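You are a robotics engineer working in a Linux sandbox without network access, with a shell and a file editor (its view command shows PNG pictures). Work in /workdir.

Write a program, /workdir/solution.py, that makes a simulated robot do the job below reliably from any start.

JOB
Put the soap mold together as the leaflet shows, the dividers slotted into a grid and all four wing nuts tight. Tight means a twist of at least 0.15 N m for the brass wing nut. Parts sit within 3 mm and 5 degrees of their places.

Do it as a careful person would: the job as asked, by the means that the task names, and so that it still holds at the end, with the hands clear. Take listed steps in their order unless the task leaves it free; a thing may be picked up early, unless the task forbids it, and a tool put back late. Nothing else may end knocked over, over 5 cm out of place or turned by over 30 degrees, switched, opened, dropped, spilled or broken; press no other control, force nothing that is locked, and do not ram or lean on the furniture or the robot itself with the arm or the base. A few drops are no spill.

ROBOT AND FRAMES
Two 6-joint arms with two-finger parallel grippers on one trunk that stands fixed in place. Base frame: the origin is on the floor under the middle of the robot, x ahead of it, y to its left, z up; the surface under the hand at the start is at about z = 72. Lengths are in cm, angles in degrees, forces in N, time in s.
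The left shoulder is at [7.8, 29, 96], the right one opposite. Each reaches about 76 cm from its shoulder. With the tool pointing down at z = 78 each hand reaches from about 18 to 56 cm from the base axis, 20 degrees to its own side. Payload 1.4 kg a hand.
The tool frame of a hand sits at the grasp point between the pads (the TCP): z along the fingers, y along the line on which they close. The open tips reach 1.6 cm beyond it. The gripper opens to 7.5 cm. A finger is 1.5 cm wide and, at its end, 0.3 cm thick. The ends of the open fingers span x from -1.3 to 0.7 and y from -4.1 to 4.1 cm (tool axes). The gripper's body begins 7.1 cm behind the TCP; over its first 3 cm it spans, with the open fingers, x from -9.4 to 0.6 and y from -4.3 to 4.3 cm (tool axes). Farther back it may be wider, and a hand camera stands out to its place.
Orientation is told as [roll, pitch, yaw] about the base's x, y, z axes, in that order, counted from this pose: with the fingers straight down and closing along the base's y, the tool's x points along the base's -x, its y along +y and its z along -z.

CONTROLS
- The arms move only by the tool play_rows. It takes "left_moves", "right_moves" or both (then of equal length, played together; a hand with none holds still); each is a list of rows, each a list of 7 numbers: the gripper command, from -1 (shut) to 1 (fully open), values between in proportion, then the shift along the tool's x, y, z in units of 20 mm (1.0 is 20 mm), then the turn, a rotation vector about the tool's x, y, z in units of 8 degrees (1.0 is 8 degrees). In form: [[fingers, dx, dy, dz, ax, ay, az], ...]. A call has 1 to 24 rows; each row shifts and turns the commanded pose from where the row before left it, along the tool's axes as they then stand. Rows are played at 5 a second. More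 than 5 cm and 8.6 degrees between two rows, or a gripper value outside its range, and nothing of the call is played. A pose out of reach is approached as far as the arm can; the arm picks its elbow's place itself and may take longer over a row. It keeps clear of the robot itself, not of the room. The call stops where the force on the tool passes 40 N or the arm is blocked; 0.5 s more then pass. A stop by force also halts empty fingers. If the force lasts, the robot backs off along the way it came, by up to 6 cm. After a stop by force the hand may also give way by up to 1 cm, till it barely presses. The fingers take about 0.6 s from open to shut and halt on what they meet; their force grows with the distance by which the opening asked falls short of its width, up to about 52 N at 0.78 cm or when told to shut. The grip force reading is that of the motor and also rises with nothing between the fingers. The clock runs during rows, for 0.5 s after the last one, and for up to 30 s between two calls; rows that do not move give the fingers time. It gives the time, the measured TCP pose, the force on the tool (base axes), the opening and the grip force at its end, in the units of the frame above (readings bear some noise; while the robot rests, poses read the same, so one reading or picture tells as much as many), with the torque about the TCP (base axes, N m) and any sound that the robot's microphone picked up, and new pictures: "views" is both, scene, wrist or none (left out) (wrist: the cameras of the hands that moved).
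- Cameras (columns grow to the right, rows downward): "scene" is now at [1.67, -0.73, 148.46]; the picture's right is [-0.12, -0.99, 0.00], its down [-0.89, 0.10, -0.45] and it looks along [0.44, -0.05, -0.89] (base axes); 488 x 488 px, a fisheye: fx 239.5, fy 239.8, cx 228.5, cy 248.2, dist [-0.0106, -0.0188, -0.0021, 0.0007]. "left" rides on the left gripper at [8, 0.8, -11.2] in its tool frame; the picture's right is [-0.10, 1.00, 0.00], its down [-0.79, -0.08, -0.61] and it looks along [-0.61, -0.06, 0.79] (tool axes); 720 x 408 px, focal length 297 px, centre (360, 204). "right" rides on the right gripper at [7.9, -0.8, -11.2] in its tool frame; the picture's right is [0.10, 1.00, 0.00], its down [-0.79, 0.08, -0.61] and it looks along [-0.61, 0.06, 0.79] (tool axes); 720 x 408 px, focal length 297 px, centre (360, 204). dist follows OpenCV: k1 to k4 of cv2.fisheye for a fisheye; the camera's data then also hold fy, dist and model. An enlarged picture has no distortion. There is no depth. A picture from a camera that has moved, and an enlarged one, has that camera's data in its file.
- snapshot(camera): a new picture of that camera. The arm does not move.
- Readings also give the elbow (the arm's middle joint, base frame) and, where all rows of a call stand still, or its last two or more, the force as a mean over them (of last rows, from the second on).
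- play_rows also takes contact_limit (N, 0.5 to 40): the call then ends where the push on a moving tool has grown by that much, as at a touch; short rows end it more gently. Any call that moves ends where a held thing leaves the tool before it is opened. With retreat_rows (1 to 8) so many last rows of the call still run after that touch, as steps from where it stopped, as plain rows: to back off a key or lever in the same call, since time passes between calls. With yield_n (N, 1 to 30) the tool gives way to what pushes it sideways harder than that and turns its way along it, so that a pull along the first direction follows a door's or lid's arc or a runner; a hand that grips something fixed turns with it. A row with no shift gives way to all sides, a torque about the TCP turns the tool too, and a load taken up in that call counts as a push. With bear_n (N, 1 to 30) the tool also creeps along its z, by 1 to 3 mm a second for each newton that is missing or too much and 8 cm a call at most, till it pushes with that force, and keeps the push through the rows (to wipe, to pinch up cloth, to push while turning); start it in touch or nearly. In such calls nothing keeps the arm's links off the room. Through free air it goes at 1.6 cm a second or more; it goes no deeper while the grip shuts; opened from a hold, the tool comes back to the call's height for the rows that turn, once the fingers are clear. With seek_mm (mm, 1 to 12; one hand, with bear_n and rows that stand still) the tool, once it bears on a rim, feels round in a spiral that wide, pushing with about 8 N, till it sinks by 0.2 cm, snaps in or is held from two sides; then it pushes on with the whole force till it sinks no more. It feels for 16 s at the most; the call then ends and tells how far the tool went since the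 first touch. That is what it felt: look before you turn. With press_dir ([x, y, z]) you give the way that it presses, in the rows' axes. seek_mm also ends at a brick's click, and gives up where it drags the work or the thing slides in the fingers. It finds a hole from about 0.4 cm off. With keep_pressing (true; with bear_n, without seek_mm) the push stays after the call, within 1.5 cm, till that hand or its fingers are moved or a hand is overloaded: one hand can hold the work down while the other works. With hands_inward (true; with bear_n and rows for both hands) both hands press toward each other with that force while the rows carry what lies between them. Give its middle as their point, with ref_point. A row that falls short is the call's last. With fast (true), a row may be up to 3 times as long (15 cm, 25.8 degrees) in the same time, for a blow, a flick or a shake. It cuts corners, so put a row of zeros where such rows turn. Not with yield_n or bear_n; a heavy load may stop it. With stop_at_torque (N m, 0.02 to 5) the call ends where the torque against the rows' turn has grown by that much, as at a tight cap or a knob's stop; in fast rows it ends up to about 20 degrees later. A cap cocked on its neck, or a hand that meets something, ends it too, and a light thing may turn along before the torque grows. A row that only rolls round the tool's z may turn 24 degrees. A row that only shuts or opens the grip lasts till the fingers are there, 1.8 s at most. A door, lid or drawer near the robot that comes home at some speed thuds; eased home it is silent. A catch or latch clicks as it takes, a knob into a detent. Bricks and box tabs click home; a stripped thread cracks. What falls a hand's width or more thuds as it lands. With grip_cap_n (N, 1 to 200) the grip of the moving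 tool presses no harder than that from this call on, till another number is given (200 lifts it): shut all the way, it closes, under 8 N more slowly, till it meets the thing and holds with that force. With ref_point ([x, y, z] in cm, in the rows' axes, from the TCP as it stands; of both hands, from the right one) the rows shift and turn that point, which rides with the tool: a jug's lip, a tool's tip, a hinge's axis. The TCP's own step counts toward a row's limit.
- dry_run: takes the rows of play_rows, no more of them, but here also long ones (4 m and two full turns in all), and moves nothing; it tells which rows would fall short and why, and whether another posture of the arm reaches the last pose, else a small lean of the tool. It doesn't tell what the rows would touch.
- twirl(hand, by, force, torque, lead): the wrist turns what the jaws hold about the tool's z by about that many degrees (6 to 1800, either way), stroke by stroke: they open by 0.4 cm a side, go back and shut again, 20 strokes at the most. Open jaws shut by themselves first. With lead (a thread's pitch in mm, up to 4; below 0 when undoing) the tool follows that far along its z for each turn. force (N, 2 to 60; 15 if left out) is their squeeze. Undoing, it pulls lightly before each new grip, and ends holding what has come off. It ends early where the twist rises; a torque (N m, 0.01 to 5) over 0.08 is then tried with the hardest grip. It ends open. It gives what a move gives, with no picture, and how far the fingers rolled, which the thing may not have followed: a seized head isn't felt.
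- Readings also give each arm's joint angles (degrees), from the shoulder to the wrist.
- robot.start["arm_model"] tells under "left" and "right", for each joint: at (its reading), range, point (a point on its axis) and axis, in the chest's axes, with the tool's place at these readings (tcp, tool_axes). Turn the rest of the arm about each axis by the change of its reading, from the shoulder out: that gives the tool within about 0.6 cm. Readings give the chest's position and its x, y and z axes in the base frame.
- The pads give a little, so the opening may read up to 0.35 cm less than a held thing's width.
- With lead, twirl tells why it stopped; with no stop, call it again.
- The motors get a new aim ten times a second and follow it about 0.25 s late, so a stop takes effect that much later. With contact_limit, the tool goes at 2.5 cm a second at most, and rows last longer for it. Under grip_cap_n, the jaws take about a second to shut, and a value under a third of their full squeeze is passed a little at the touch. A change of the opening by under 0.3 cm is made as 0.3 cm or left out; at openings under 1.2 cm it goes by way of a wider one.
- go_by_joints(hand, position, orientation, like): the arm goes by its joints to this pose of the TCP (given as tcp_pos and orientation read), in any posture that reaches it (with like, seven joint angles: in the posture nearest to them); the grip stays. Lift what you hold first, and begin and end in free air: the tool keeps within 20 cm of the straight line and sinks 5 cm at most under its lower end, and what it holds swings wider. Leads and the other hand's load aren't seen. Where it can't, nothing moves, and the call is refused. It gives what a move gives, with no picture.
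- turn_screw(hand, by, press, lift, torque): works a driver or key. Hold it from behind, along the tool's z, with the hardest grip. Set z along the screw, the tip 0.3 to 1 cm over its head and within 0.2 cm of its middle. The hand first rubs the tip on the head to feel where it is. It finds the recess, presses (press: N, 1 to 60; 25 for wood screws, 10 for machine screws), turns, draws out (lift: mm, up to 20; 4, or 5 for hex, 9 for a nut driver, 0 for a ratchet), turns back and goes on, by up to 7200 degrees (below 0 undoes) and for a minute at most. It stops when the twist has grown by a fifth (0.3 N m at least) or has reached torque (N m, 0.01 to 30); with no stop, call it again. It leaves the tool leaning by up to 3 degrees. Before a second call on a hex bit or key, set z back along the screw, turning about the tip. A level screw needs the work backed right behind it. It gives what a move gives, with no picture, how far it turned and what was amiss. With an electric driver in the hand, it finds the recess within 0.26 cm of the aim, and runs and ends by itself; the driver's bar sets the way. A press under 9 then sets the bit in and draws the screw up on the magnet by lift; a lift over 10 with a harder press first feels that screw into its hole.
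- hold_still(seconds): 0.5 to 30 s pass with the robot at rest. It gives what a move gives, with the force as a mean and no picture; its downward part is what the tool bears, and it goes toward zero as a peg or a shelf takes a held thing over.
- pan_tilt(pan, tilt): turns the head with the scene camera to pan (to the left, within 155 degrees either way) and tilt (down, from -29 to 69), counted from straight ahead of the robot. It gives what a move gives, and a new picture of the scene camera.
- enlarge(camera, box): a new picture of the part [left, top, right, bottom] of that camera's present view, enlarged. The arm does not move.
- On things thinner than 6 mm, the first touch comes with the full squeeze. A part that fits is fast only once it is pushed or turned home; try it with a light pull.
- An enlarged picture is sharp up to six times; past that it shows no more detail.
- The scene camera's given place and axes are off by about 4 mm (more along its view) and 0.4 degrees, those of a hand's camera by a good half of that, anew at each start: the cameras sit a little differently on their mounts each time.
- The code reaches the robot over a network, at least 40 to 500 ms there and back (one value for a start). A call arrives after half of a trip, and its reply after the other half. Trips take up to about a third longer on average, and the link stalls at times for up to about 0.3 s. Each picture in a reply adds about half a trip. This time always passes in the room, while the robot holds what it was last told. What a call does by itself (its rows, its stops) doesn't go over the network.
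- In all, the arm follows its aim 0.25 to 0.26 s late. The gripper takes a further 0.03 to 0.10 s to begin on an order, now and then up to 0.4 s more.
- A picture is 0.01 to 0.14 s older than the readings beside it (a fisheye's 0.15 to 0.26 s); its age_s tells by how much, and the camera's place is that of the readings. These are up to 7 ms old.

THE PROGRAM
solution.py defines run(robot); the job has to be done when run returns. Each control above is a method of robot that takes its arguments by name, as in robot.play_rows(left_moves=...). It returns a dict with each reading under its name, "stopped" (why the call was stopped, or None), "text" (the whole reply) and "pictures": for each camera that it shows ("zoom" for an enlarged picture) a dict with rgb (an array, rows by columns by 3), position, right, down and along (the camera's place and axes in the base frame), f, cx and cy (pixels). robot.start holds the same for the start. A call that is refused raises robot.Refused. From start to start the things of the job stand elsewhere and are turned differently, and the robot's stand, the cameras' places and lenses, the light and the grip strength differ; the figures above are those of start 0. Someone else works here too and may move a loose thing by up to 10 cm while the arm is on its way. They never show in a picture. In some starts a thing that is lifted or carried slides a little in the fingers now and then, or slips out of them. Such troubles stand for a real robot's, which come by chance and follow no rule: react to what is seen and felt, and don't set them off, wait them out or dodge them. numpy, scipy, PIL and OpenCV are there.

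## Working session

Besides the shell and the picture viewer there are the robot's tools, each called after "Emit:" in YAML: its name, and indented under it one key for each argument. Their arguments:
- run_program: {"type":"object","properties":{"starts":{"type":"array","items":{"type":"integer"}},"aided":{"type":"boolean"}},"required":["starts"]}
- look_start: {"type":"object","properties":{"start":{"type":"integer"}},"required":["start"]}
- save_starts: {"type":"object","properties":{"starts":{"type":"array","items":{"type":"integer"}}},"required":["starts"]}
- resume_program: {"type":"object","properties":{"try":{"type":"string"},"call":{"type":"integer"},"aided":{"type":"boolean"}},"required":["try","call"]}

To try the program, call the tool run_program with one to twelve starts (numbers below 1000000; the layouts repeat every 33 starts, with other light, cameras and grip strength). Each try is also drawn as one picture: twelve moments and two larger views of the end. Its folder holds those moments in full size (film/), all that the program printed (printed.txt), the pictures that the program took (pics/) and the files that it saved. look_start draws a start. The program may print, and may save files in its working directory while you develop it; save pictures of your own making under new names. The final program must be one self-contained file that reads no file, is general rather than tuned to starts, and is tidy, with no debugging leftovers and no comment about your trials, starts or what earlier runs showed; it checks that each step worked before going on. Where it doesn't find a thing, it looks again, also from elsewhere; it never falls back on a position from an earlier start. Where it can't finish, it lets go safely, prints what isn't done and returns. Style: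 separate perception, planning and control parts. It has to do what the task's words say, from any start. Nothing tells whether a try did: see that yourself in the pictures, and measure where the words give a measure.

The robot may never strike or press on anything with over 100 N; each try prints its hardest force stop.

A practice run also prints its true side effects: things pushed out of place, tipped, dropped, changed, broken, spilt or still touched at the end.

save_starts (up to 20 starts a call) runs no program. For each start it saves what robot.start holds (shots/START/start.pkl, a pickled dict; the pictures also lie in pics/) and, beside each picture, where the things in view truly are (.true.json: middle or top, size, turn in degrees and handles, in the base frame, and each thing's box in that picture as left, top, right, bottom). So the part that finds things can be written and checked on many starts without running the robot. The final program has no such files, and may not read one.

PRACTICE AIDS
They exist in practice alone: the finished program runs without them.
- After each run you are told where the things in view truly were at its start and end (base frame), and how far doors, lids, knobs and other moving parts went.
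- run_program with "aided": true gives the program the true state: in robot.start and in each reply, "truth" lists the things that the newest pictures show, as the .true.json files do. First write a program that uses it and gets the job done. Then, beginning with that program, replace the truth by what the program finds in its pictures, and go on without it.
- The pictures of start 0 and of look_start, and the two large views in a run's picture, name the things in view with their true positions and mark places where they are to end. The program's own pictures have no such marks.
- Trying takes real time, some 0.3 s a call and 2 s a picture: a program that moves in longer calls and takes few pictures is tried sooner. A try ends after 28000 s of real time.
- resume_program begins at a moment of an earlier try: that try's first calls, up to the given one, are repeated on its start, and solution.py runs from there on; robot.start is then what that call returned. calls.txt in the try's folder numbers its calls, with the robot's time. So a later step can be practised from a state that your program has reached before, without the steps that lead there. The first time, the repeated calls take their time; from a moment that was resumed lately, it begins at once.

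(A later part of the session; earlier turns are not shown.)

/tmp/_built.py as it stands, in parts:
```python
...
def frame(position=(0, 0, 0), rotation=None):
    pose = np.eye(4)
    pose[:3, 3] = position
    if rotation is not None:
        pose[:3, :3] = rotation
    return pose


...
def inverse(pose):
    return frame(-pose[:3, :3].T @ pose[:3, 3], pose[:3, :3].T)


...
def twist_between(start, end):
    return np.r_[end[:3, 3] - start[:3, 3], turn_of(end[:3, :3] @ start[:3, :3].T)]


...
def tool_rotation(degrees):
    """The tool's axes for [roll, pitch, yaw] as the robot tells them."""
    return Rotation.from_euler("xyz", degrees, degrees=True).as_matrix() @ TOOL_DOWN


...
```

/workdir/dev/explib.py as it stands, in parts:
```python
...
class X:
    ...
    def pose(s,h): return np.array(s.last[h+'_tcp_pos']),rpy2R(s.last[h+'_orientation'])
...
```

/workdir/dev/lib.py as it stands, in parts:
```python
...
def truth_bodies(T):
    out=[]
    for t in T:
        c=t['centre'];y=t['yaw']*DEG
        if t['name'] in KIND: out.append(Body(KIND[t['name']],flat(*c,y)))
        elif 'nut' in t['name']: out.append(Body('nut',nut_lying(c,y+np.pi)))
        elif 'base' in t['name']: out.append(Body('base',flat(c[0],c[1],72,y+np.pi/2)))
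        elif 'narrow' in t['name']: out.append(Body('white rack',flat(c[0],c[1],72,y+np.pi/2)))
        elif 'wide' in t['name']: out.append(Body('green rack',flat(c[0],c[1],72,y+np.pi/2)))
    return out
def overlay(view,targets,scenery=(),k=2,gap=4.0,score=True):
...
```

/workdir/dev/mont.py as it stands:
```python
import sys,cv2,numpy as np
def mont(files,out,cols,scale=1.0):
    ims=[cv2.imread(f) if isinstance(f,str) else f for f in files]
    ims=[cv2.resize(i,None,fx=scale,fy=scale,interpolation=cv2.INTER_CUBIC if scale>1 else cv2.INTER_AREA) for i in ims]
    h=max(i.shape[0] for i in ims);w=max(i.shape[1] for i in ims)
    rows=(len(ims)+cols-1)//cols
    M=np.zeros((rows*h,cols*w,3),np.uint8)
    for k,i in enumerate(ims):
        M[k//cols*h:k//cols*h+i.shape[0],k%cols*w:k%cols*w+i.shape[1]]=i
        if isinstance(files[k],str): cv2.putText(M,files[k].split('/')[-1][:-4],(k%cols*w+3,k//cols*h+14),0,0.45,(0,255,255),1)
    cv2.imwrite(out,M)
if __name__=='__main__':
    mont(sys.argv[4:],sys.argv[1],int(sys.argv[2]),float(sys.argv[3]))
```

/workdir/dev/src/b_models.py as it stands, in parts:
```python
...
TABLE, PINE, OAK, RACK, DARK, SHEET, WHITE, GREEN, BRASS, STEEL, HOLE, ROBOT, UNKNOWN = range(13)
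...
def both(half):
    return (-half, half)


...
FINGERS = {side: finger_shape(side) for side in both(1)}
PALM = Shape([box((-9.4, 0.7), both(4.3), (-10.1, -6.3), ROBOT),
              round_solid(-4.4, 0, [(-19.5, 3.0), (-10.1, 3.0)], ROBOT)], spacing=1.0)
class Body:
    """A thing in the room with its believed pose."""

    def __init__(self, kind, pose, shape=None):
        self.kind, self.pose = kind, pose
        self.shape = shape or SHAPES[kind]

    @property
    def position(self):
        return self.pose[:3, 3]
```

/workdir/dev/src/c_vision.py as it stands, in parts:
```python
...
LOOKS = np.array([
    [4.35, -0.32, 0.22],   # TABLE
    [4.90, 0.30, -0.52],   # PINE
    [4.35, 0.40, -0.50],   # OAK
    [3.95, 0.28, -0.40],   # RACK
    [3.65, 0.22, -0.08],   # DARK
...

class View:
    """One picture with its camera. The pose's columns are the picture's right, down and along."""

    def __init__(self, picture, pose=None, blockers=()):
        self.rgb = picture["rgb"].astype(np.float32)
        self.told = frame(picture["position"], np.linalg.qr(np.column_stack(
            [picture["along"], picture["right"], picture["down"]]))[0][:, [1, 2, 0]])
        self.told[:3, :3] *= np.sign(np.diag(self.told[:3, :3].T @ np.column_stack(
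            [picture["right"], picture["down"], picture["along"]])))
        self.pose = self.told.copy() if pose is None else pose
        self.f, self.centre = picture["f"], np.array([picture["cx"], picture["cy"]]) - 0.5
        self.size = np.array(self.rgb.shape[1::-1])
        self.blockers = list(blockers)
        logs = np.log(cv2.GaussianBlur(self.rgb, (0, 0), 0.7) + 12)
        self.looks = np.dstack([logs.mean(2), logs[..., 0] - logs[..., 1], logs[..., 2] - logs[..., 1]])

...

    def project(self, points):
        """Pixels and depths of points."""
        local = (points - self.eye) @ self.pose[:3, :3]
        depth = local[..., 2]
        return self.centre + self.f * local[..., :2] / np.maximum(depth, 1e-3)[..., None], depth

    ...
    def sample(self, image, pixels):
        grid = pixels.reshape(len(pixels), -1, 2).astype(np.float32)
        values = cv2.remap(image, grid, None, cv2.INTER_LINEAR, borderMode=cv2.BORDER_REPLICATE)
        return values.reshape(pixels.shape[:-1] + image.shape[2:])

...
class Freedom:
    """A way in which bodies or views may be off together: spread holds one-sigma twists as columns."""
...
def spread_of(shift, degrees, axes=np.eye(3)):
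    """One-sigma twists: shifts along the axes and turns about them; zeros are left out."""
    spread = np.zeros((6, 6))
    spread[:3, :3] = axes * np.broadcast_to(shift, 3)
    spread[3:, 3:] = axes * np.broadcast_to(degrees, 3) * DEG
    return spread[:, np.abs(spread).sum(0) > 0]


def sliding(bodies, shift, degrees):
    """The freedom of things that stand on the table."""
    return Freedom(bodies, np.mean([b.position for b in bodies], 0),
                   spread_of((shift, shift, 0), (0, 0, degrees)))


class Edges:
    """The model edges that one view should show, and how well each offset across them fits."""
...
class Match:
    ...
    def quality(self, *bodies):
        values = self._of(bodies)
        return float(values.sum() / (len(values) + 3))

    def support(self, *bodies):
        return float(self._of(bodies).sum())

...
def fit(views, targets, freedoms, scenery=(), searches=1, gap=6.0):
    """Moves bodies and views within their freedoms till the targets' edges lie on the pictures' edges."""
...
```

View /tmp/m.png

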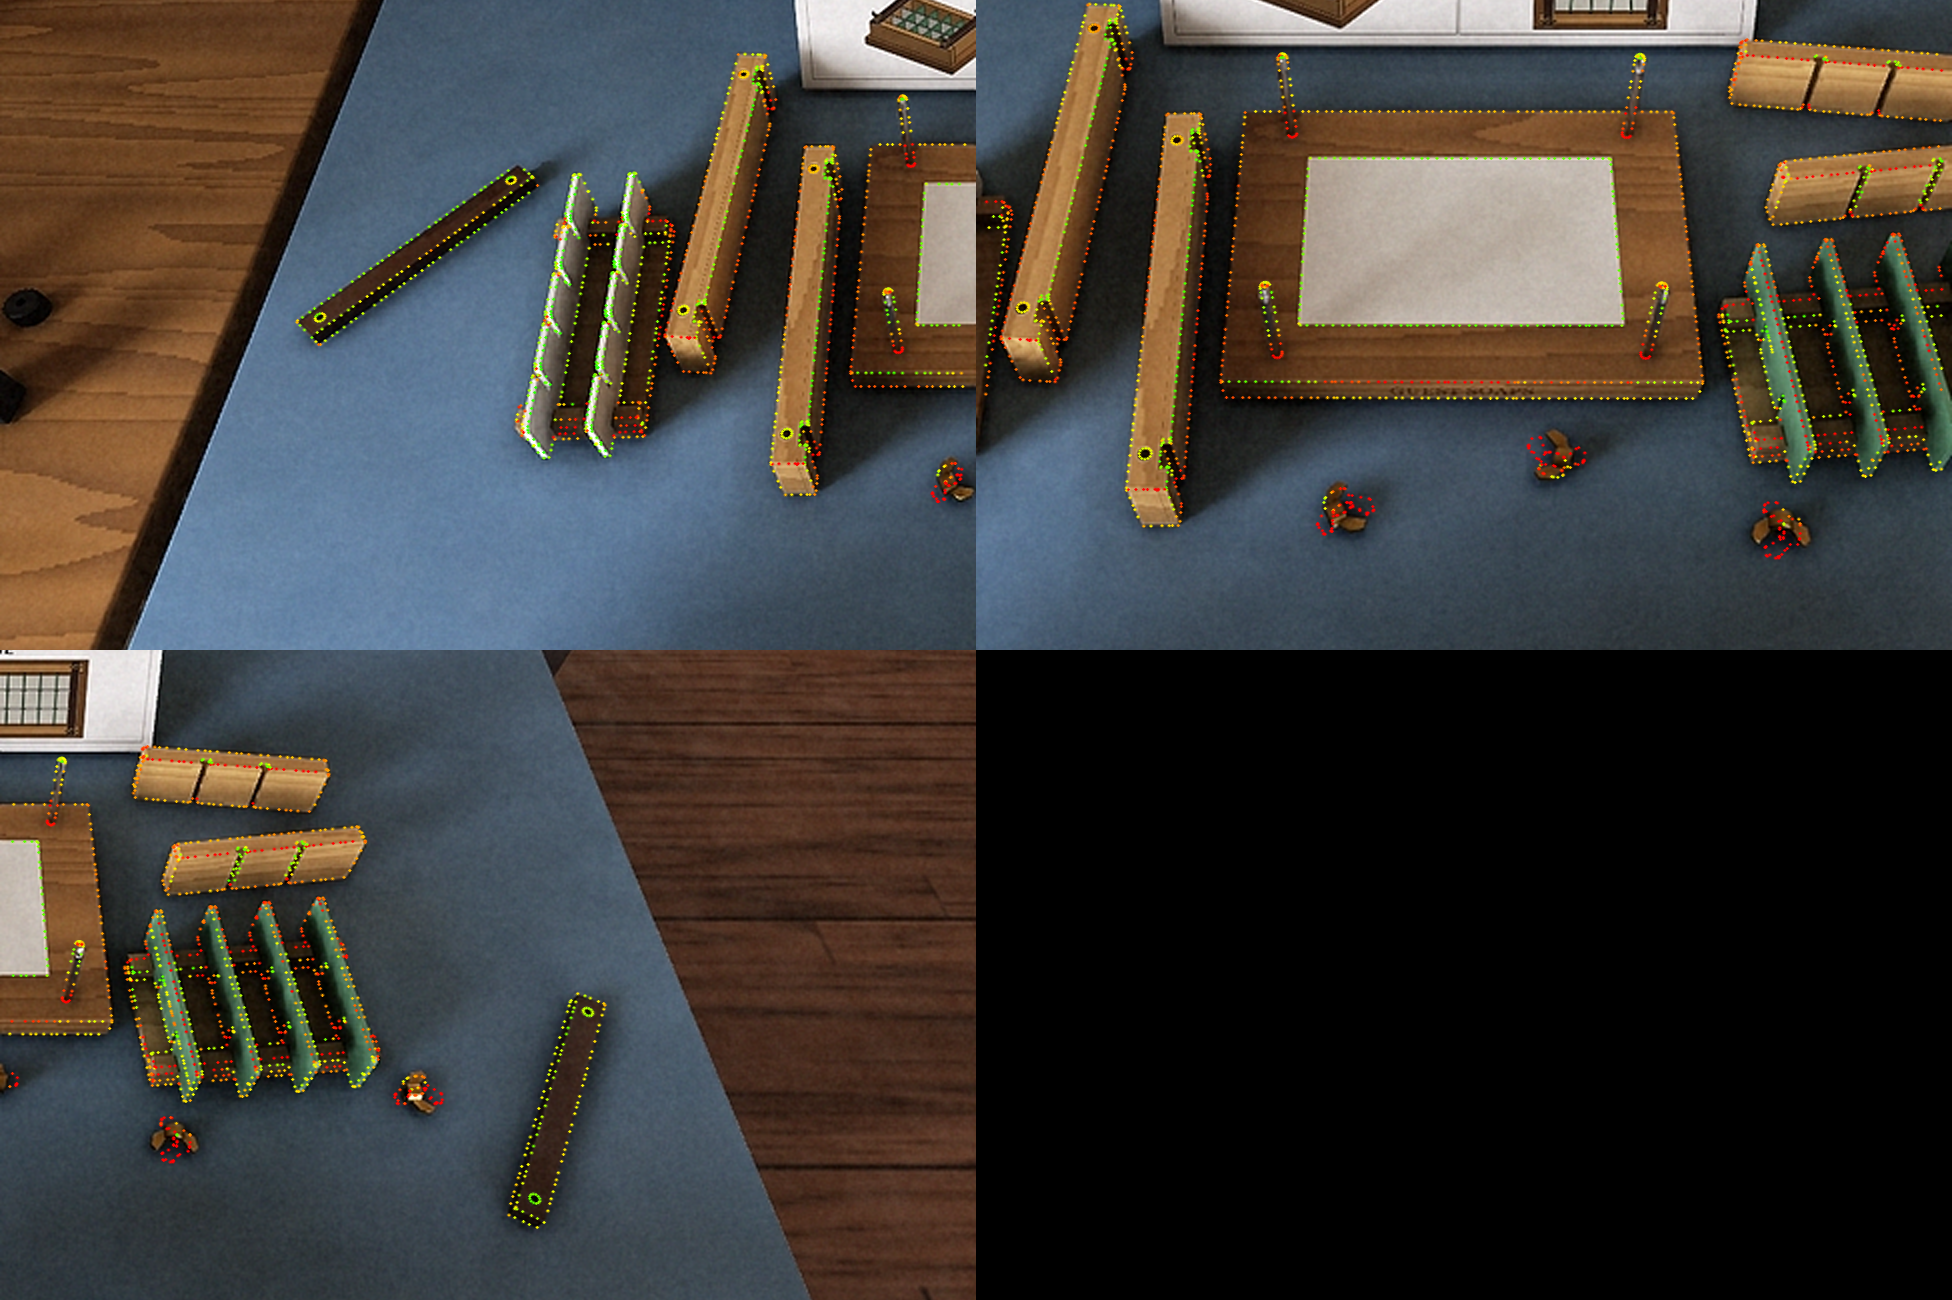

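```bash
cd /workdir; python3 - <<'EOF'
import re
s=open('dev/src/c_vision.py').read()
s=s.replace('''        self.told = frame(picture["position"], np.linalg.qr(np.column_stack(
            [picture["along"], picture["right"], picture["down"]]))[0][:, [1, 2, 0]])
        self.told[:3, :3] *= np.sign(np.diag(self.told[:3, :3].T @ np.column_stack(
            [picture["right"], picture["down"], picture["along"]])))
''','''        self.told = told_pose(picture)
''')
s=s.replace('''        self.blockers = list(blockers)
''','''        self._blockers = [(b.shape, inverse(self.pose) @ b.pose) for b in blockers]
''')
s=s.replace('''    def project(self, points):''','''    @property
    def blockers(self):
        """The robot's own parts, which keep their place in the picture."""
        return [Body("robot", self.pose @ pose, shape) for shape, pose in self._blockers]

    def project(self, points):''')
s=s.replace('''class View:''','''def told_pose(picture):
    axes = np.column_stack([picture["right"], picture["down"], picture["along"]])
    return frame(picture["position"], Rotation.from_matrix(axes).as_matrix())


class View:''')
open('dev/src/c_vision.py','w').write(s)
s=open('dev/src/b_models.py').read()
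s+='''def gripper_bodies(tool, width):
    return [Body("robot", tool @ frame((0, side * width / 2, 0)), FINGERS[side]) for side in both(1)] \\
        + [Body("robot", tool, PALM)]


'''
open('dev/src/b_models.py','w').write(s)
s=open('dev/lib.py').read()
s=s.replace("y+np.pi)))","y+np.pi/2)))")
s+='''
def read_tool(r,h): return frame(r[h+'_tcp_pos'],tool_rotation(r[h+'_orientation']))
def wrist_view(r,h,key=None):
    return View(r['pictures'][key or h],blockers=gripper_bodies(read_tool(r,h),r[h+'_grip_width']))
def tw(a,b): return twist_between(a,b)*[1,1,1,57.3,57.3,57.3]
'''
open('dev/lib.py','w').write(s)
EOF
cat > dev/t5.py <<'EOF'
from lib import *
S={}
def gather(v,T,B,tag):
    e=Edges(v,T,B,5)
    for k,sg in enumerate((-1,1)):
        l=(v.sample(v.looks,e.pixels+sg*e.across)+v.sample(v.looks,e.pixels+2*sg*e.across))/2
        l2=v.sample(v.looks,e.pixels+3*sg*e.across)
        for m,q,x,x2,o in zip(e.materials[k],l,e.expected[k],l2,e.materials[1-k]): S.setdefault((tag,m,x[0]>LOOKS[m][0]-.2),[]).append(np.r_[q,x2])
ims=[]
for i in range(10):
    L=pickle.load(open(f'runs/008_start{i}/log.pkl','rb'))
    B=truth_bodies(L[-1][2]['truth'])
    T=[b for b in B if b.kind not in('nut','white rack','green rack')]
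    V=[View(r['pictures']['zoom']) for n,kw,r in L if n=='enlarge']
    m=fit(V,T,[Freedom(V,V[0].eye,spread_of(.4,.4))],B)
    m=fit(V,T,[Freedom(V,V[0].eye,spread_of(.1,.1))]+[sliding([b],.05,.4) for b in T],B,searches=0)
    print(i,'scene',round(m.quality(),2),tw(V[0].told,V[0].pose))
    for v in V: gather(v,B,B,'scene')
    s=pickle.load(open(f'shots/{i}/start.pkl','rb'))
    for h in('left','right'):
        v=wrist_view(s,h);tool=read_tool(s,h);t=time.time()
        m=fit([v],T,[Freedom([v],tool[:3,3],spread_of(.7,(2,2,4)))],B,searches=3)
        print('   ',h,round(m.quality(),2),round(m.support()),tw(tool,v.pose@inverse(v.told)@tool),np.array(s[h+'_joint angles']),round(time.time()-t,2))
        if m.quality()>.2: gather(v,B,B,'wrist')
        if i<3: ims.append(overlay(v,B,k=1))
mont(ims,'/tmp/m.png',2)
N='TABLE PINE OAK RACK DARK SHEET WHITE GREEN BRASS STEEL HOLE ROBOT UNKNOWN'.split()
for k in sorted(S,key=lambda k:k[1:]):
    a=np.array(S[k]);print(k[0],N[k[1]],k[2],len(a),np.median(a,0),a.std(0)[:3])
EOF
python3 dev/t5.py
```

```text
0 scene 0.3 [-0.21 -0.38  0.83  0.07  0.34 -0.03]
    left 0.31 286 [-0.08 -0.26 -0.54 -1.64 -0.94  6.04] [28.6 11.8  0.  89.  79.3 89.6 28.6] 0.2
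    right 0.32 332 [ 0.1  -0.2   0.34 -0.01  0.33 -1.06] [31.4 16.2  0.  84.2 79.3 89.6 31.3] 0.22
1 scene 0.34 [-0.09  0.47  0.25  0.43  0.04  0.13]
    left 0.33 227 [ 0.   -0.   -0.19 -0.22  0.18  0.17] [30.  14.   0.  87.8 78.2 89.6 30. ] 0.17
    right 0.36 365 [-0.09  0.42 -0.15  0.37 -1.61  0.34] [31.3 16.   0.  86.8 77.2 89.7 31.1] 0.2
2 scene 0.28 [-0.26 -0.04  0.68 -0.27  0.19 -0.48]
    left 0.24 112 [-0.6  -1.01  1.05 -1.57  0.15  0.34] [-39.1   3.1   0.   96.3  79.9  90.7 -39. ] 0.13
    right 0.36 284 [ 0.01 -0.28 -0.41 -0.86 -0.36 -2.68] [33.3 19.7  0.  89.5 70.5 89.4 33.2] 0.21
3 scene 0.28 [-0.15  0.44 -0.24 -0.25  0.34  0.08]
    left 0.34 342 [ 0.36 -0.59 -0.38  1.84 -5.63 -4.53] [28.3 11.   0.  95.7 74.  90.4 28.2] 0.2
    right 0.3 283 [-0.17 -0.6   0.51 -2.07  2.97 -3.06] [20.4 19.6  0.  89.6 70.2 89.6 20.3] 0.21
4 scene 0.31 [-0.42  0.04  0.75  0.6   0.32  0.09]
    left 0.31 279 [-0.5  -0.09 -0.35 -1.77 -0.23  4.41] [28.7 11.7  0.  86.2 82.1 90.3 28.5] 0.2
    right 0.35 347 [ 0.01  0.24 -0.14 -1.63 -1.25  3.12] [26.7  8.4  0.  89.9 81.5 89.7 26.7] 0.21
5 scene 0.32 [ 0.53  0.19  0.31 -0.01  0.1  -0.26]
    left 0.25 225 [ 0.05  1.15 -0.39  2.77  3.84 -2.88] [30.4 14.5  0.  88.9 76.  89.5 30.3] 0.2
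    right 0.22 175 [ 0.83  0.29  0.09  5.04 -1.22 -3.07] [-34.1   4.4   0.   93.6  81.8  90.5 -34.1] 0.17
6 scene 0.33 [ 0.06  0.17 -0.53 -0.02 -0.25 -0.05]
    left 0.2 91 [ 0.02  0.27  0.08 -0.83 -2.45  1.56] [-31.2   4.6   0.   99.9  75.3  90.6 -30.9] 0.13
    right 0.28 219 [-0.28  0.28  0.1   1.82 -0.58  0.66] [-35.1   5.5   0.   90.   84.   90.6 -35.1] 0.17
7 scene 0.27 [ 0.17  0.04 -0.34 -0.36  0.28  0.53]
    left 0.22 166 [ 0.23  0.02  0.06  0.03 -1.02  1.05] [18.5 16.9  0.  93.4 69.7 90.4 18.4] 0.18
    right 0.22 164 [ 0.26  0.58 -0.28  1.6   1.84 -0.91] [-28.3   5.3   0.   93.9  80.5  90.8 -28.3] 0.17
8 scene 0.28 [ 0.3   0.43 -0.4   0.01 -0.31 -0.14]
    left 0.34 289 [ 0.06  0.67 -0.3   2.08  1.62  2.02] [40.3  9.4  0.  86.8 83.4 89.3 40.2] 0.19
    right 0.27 158 [-0.12 -0.44  0.01 -0.75 -1.41  0.22] [-38.5   4.6   0.   95.   80.3  90.7 -38.3] 0.16
9 scene 0.25 [-0.07  0.33  0.3  -0.28  0.57  0.45]
    left 0.28 209 [ 0.26 -0.34 -0.38 -2.48 -2.39  1.12] [12.1  7.7  0.  96.8 76.2 90.4 12.1] 0.18
    right 0.34 366 [-0.29  0.41  0.03  2.79  0.95 -1.9 ] [36.5 25.3  0.  81.7 72.9 90.3 36.3] 0.23
scene TABLE True 15338 [ 3.93  0.   -0.06  3.92 -0.06  0.01] [0.52 0.18 0.22]
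wrist TABLE True 11345 [ 4.11 -0.06 -0.    4.11 -0.11  0.06] [0.52 0.2  0.24]
scene PINE False 8139 [ 4.14  0.27 -0.38  4.13  0.28 -0.4 ] [0.56 0.09 0.12]
wrist PINE False 5354 [ 4.42  0.26 -0.39  4.41  0.26 -0.41] [0.6  0.11 0.14]
scene PINE True 7570 [ 4.79  0.27 -0.41  4.8   0.29 -0.45] [0.21 0.05 0.07]
wrist PINE True 4587 [ 4.85  0.25 -0.41  4.85  0.26 -0.43] [0.21 0.06 0.08]
scene DARK False 1084 [ 3.35  0.19 -0.04  3.37  0.22 -0.04] [0.31 0.12 0.1 ]
wrist DARK False 1257 [ 3.43  0.16 -0.    3.31  0.21 -0.03] [0.36 0.15 0.13]
scene DARK True 1660 [ 3.84  0.3  -0.16  3.84  0.33 -0.2 ] [0.19 0.07 0.08]
wrist DARK True 1675 [ 3.92  0.28 -0.14  3.91  0.32 -0.17] [0.21 0.1  0.11]
scene WHITE False 5205 [ 4.71  0.09 -0.09  4.67  0.1  -0.1 ] [0.41 0.08 0.09]
wrist WHITE False 3489 [ 4.87  0.06 -0.04  4.77  0.08 -0.07] [0.43 0.09 0.11]
scene WHITE True 2889 [ 5.34  0.02 -0.02  5.14  0.03 -0.03] [0.18 0.03 0.03]
wrist WHITE True 1792 [ 5.35  0.01  0.    5.13  0.02 -0.01] [0.22 0.04 0.04]
scene GREEN False 5577 [ 4.37 -0.33 -0.22  4.36 -0.35 -0.22] [0.7  0.14 0.06]
wrist GREEN False 5667 [ 4.29 -0.34 -0.21  4.29 -0.35 -0.22] [0.57 0.13 0.08]
scene GREEN True 2277 [ 4.64 -0.29 -0.22  4.55 -0.31 -0.23] [0.15 0.04 0.05]
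wrist GREEN True 2405 [ 4.61 -0.31 -0.22  4.56 -0.33 -0.22] [0.2  0.07 0.06]
scene BRASS False 1053 [ 3.88 -0.08  0.07  3.9  -0.06  0.04] [0.36 0.26 0.36]
wrist BRASS False 1550 [ 3.96 -0.05  0.05  3.93 -0.04  0.06] [0.38 0.25 0.34]
scene BRASS True 2262 [ 3.84  0.01 -0.03  3.84  0.02 -0.05] [0.36 0.21 0.3 ]
wrist BRASS True 2294 [ 3.96  0.06 -0.05  3.95  0.08 -0.07] [0.37 0.23 0.31]
scene HOLE True 1452 [ 3.34  0.42 -0.41  3.34  0.4  -0.42] [0.45 0.1  0.22]
wrist HOLE True 1063 [ 3.8   0.35 -0.39  3.9   0.3  -0.36] [0.64 0.1  0.21]
```

View /tmp/m.png

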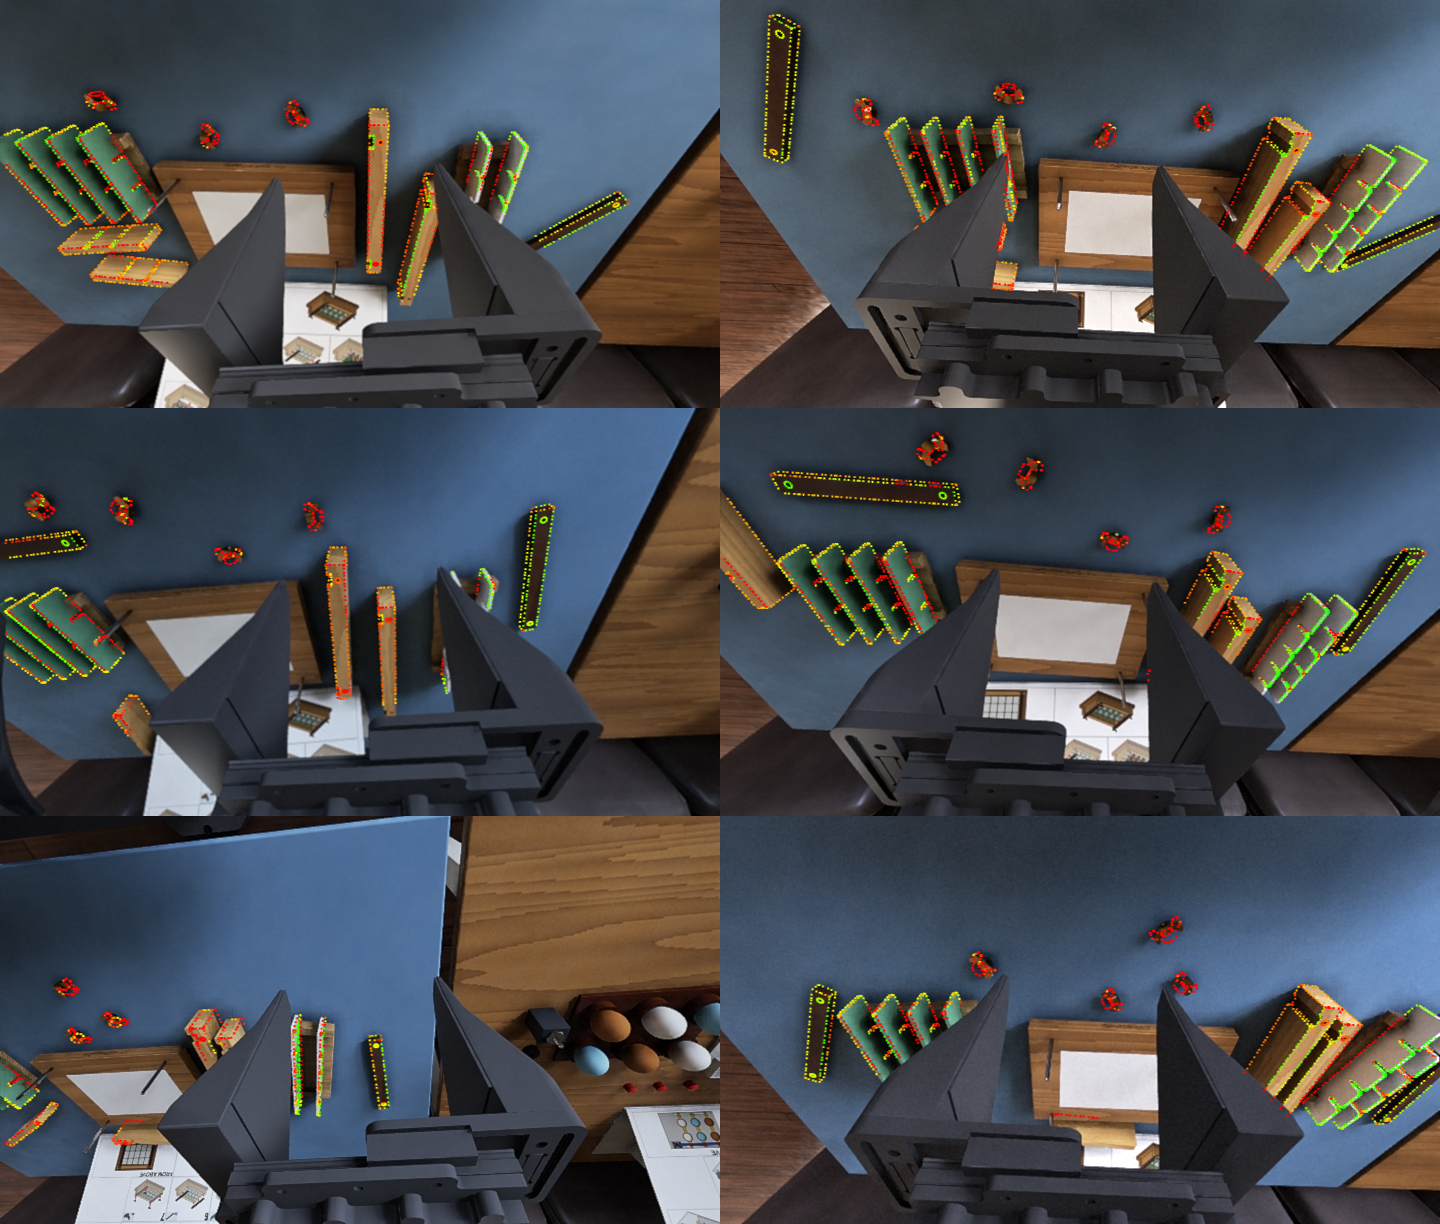

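```bash
cd /workdir; ls; ls dev dev/src runs; wc -l dev/src/*.py dev/*.py
```

```text
dev
pics
runs
shots
solution.py
start0
dev:
e1.py
e2.py
e3.py
e4.py
e5.py
explib.py
kin.py
lib.py
mont.py
src
t1.py
t1.txt
t2.py
t3.py
t4.py
t5.py

dev/src:
a_geometry.py
b_models.py
c_vision.py

runs:
002_start1
003_start0
004_start0
005_start0
006_start0
007_start0
008_start0
008_start1
008_start2
008_start3
008_start4
008_start5
008_start6
008_start7
008_start8
008_start9
009_start0
  107 dev/src/a_geometry.py
  187 dev/src/b_models.py
  306 dev/src/c_vision.py
   36 dev/e1.py
   19 dev/e2.py
   21 dev/e3.py
    8 dev/e4.py
   27 dev/e5.py
   70 dev/explib.py
   30 dev/kin.py
   38 dev/lib.py
   13 dev/mont.py
   21 dev/t1.py
    8 dev/t2.py
   20 dev/t3.py
   12 dev/t4.py
   29 dev/t5.py
  952 total
```

```bash
cd /workdir; cat dev/src/a_geometry.py dev/src/b_models.py
```

```text
"""Assembles the soap mold with two soft arms, steered by the cameras.

Parts of this file: geometry, part models, perception, arm model, planning, control, the job.
Lengths are in cm; angles are in radians unless a name or a comment says degrees.
"""
import itertools

import cv2
import numpy as np
from scipy import ndimage
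from scipy.spatial import ConvexHull
from scipy.spatial.transform import Rotation

# ======================================================================================
# Geometry
# ======================================================================================

X, Y, Z = np.eye(3)
DEG = np.pi / 180
TOOL_DOWN = np.diag([-1.0, 1.0, -1.0])


def unit(v):
    v = np.asarray(v, float)
    return v / np.maximum(np.linalg.norm(v, axis=-1, keepdims=True), 1e-12)


def length(v):
    return float(np.linalg.norm(v))


def wrap(angle):
    return (angle + np.pi) % (2 * np.pi) - np.pi


def turn(vector):
    """The rotation matrix of a rotation vector."""
    return cv2.Rodrigues(np.array(vector, float))[0]


def turn_of(rotation):
    """The rotation vector of a rotation matrix."""
    return Rotation.from_matrix(rotation).as_rotvec()


def frame(position=(0, 0, 0), rotation=None):
    pose = np.eye(4)
    pose[:3, 3] = position
    if rotation is not None:
        pose[:3, :3] = rotation
    return pose


def flat(x, y, z, yaw=0.0):
    return frame((x, y, z), turn(Z * yaw))


def inverse(pose):
    return frame(-pose[:3, :3].T @ pose[:3, 3], pose[:3, :3].T)


def apply(pose, points):
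    return np.asarray(points, float) @ pose[:3, :3].T + pose[:3, 3]


def yaw_of(pose):
    return float(np.arctan2(pose[1, 0], pose[0, 0]))


def shifted(pose, shift):
    return frame(pose[:3, 3] + shift, pose[:3, :3])


def twisted(pose, twist, pivot):
    """The pose after a shift twist[:3] and a turn twist[3:] about the pivot."""
    rotation = turn(twist[3:])
    return frame(pivot + rotation @ (pose[:3, 3] - pivot) + twist[:3], rotation @ pose[:3, :3])


def twist_between(start, end):
    return np.r_[end[:3, 3] - start[:3, 3], turn_of(end[:3, :3] @ start[:3, :3].T)]


def blend(start, end, share):
    return twisted(start, twist_between(start, end) * share, start[:3, 3])


def angle_between(a, b):
    return float(np.arccos(np.clip(unit(a) @ unit(b), -1, 1)))


def tool_rotation(degrees):
    """The tool's axes for [roll, pitch, yaw] as the robot tells them."""
    return Rotation.from_euler("xyz", degrees, degrees=True).as_matrix() @ TOOL_DOWN


def tool_degrees(rotation):
    return Rotation.from_matrix(rotation @ TOOL_DOWN).as_euler("xyz", degrees=True)


def tool_axes(approach, closing):
    """The tool's axes with z along approach and y as near to closing as can be."""
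    z = unit(approach)
    y = unit(closing - z * (closing @ z))
    return np.column_stack([np.cross(y, z), y, z])


# ======================================================================================
# Models of the kit and of the gripper, as unions of convex solids
# ======================================================================================

TABLE_Z = 72.0
PLATE = np.array([21.0, 29.0, 2.0])
STUD_X, STUD_Y, STUD_TOP = 8.55, 11.2, 9.7
WALL_HEIGHT, DIVIDER_HEIGHT, BAR_HEIGHT = 5.0, 4.4, 1.2
HOLE_SIDE = 0.25                      # a long wall's holes lie this far behind its middle
WHITE_PLACES = (-2.4, 2.4)
GREEN_PLACES = (-6.3, -2.1, 2.1, 6.3)
RACK_PITCH, RACK_FLOOR = 4.2, 0.8

TABLE, PINE, OAK, RACK, DARK, SHEET, WHITE, GREEN, BRASS, STEEL, HOLE, ROBOT, UNKNOWN = range(13)


class Solid:
    """The convex hull of some corners: its face planes and its edges."""

    def __init__(self, corners, material, decal=False):
        corners = np.array(corners, float)
        hull = ConvexHull(corners)
        _, first, face = np.unique(hull.equations.round(4) + 0.0, axis=0, return_index=True,
                                   return_inverse=True)
        self.corners, self.material = corners[hull.vertices], material
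        self.planes = hull.equations[first]
        self.edges = []
        for i, j in zip(*np.nonzero(hull.neighbors > np.arange(len(face))[:, None])):
            normals = self.planes[face[[i, hull.neighbors[i, j]]], :3]
            if normals[0] @ normals[1] < 0.9999 and not (decal and normals[:, 2].max() < 0.5):
                self.edges.append((*corners[np.delete(hull.simplices[i], j)], *normals))


def box(x, y, z, material, decal=False):
    return Solid(list(itertools.product(x, y, z)), material, decal)


def slab(outline, y, material):
    """An outline in x and z, drawn out along y."""
    return Solid([(x, side, z) for x, z in outline for side in y], material)


def round_solid(x, y, rings, material, decal=False, sides=12):
    """A body of revolution about an upright axis, from (height, radius) pairs."""
    angles = (np.arange(sides) + 0.5) * 2 * np.pi / sides
    grow = 2 / (1 + np.cos(np.pi / sides))
    return Solid([(x + grow * r * np.cos(a), y + grow * r * np.sin(a), z)
                  for z, r in rings for a in angles], material, decal)


def panel(x0, x1, z0, z1, cuts):
    """A rectangle with its corners cut: bottom left, bottom right, top right, top left."""
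    a, b, c, d = cuts
    return [(x0, z0 + a), (x0 + a, z0), (x1 - b, z0), (x1, z0 + b),
            (x1, z1 - c), (x1 - c, z1), (x0 + d, z1), (x0, z1 - d)]


def both(half):
    return (-half, half)


class Shape:
    """Solids, with points spread along their edges for matching against pictures."""

    def __init__(self, solids, spacing=0.2):
        self.solids = solids
        rows = []
        for solid in solids:
            for a, b, n1, n2 in solid.edges:
                count = max(1, int(round(length(b - a) / spacing)))
                for i in range(count):
                    rows.append(np.r_[a + (b - a) * (i + 0.5) / count, unit(b - a), n1, n2,
                                      length(b - a) / count, (i * 0.618034 + len(rows) * 1e-9) % 1])
        rows = np.array(rows)
        self.points, self.tangents = rows[:, 0:3], rows[:, 3:6]
        self.normals1, self.normals2 = rows[:, 6:9], rows[:, 9:12]
        self.spacing, self.rank = rows[:, 12], rows[:, 13]
        self.crease = (self.normals1 * self.normals2).sum(1) < 0.8
        corners = np.vstack([solid.corners for solid in solids])
        self.low, self.high = corners.min(0), corners.max(0)
        self.corners = np.array(list(itertools.product(*zip(self.low, self.high))))


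def base_shape():
    top = PLATE[2]
    solids = [box(both(PLATE[0] / 2), both(PLATE[1] / 2), (0, top), OAK),
              box(both(6.5), both(10.0), (top, top + 0.01), SHEET, decal=True)]
    for x, y in itertools.product(both(STUD_X), both(STUD_Y)):
        solids.append(round_solid(x, y, [(top, 0.29), (STUD_TOP - 0.2, 0.29), (STUD_TOP, 0.17)], STEEL))
    return Shape(solids)


def long_wall_shape():
    h, cut = WALL_HEIGHT / 2, 0.15
    solids = [box(both(13.4), (-0.6, 1.1), both(h), PINE),
              slab(panel(-10.45, 10.45, -h, h, [cut] * 4), (-1.1, -0.6), PINE),
              slab(panel(11.95, 13.4, -h, h, [cut, 0, 0, cut]), (-1.1, -0.6), PINE),
              slab(panel(-13.4, -11.95, -h, h, [0, cut, cut, 0]), (-1.1, -0.6), PINE)]
    solids += [round_solid(x, HOLE_SIDE, [(h, 0.35), (h + 0.01, 0.35)], HOLE, decal=True)
               for x in both(STUD_Y)]
    return Shape(solids)


def short_wall_shape():
    h, cut, lead = WALL_HEIGHT / 2, 0.25, 0.15
    near, far = WHITE_PLACES[1] - 0.25, WHITE_PLACES[1] + 0.25
    return Shape([slab(panel(-7.65, 7.65, -h, h, [cut] * 4), (-0.25, 0.7), PINE),
                  slab(panel(-near, near, -h, h, [lead] * 4), (-0.7, -0.25), PINE),
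                  slab(panel(far, 7.65, -h, h, [lead, cut, cut, lead]), (-0.7, -0.25), PINE),
                  slab(panel(-7.65, -far, -h, h, [cut, lead, lead, cut]), (-0.7, -0.25), PINE)])


def divider_shape(half, slots, up, material):
    """A divider whose slots open upward (up = 1) or downward (up = -1)."""
    h, cut = DIVIDER_HEIGHT / 2, 0.2
    stops = [-half] + [x + side for x in slots for side in both(0.25)] + [half]
    outlines = [panel(-half, half, -h, 0, [cut, cut, 0, 0])]
    outlines += [panel(a, b, 0, h, [0, 0, cut, cut]) for a, b in zip(stops[::2], stops[1::2])]
    return Shape([slab([(x, up * z) for x, z in outline], both(0.2), material) for outline in outlines])


def bar_shape():
    h = BAR_HEIGHT / 2
    return Shape([box(both(9.9), both(1.0), both(h), DARK)]
                 + [round_solid(x, 0, [(h, 0.35), (h + 0.01, 0.35)], HOLE, decal=True)
                    for x in both(STUD_X)])


def nut_shape():
    """The origin is the middle of the hub's underside; the wings spread along x and rise along z."""
    wing = [(0.6, 0.25), (1.7, 1.15), (1.6, 1.8), (1.15, 1.9), (0.55, 0.9)]
    return Shape([round_solid(0, 0, [(0, 0.75), (0.9, 0.64)], BRASS, sides=16)]
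                 + [slab([(side * x, z) for x, z in wing], both(0.12), BRASS) for side in both(1)],
                 spacing=0.1)


def rack_shape(half_x, half_y, rail_x):
    """A divider holder; its dividers run along x."""
    return Shape([box(both(half_x), both(half_y), (0, RACK_FLOOR), RACK)]
                 + [box((x - 0.6, x + 0.6), both(half_y), (RACK_FLOOR, 2.0), RACK) for x in both(rail_x)])


SHAPES = {
    "base": base_shape(),
    "long wall": long_wall_shape(),
    "short wall": short_wall_shape(),
    "white divider": divider_shape(10.9, GREEN_PLACES, 1, WHITE),
    "green divider": divider_shape(7.1, WHITE_PLACES, -1, GREEN),
    "bar": bar_shape(),
    "nut": nut_shape(),
    "white rack": rack_shape(9.0, 4.2, 7.9),
    "green rack": rack_shape(5.2, 8.4, 4.1),
}


def finger_shape(side):
    """A finger in tool axes, with its pad at y = 0."""
    def solid(sections):
        return Solid([(x, side * y, z) for z, back, thick in sections
                      for x in (back, 0.7) for y in (0, thick)], ROBOT)
    return Shape([solid([(1.6, -0.35, 0.3), (-1.2, -2.7, 0.75)]),
                  solid([(-1.2, -2.7, 0.75), (-3.8, -5.3, 1.8)]),
                  solid([(-3.8, -5.3, 1.8), (-6.3, -9.0, 2.6), (-7.1, -9.0, 2.6)])])


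FINGERS = {side: finger_shape(side) for side in both(1)}
PALM = Shape([box((-9.4, 0.7), both(4.3), (-10.1, -6.3), ROBOT),
              round_solid(-4.4, 0, [(-19.5, 3.0), (-10.1, 3.0)], ROBOT)], spacing=1.0)


class Body:
    """A thing in the room with its believed pose."""

    def __init__(self, kind, pose, shape=None):
        self.kind, self.pose = kind, pose
        self.shape = shape or SHAPES[kind]

    @property
    def position(self):
        return self.pose[:3, 3]


def gripper_bodies(tool, width):
    return [Body("robot", tool @ frame((0, side * width / 2, 0)), FINGERS[side]) for side in both(1)] \
        + [Body("robot", tool, PALM)]
```

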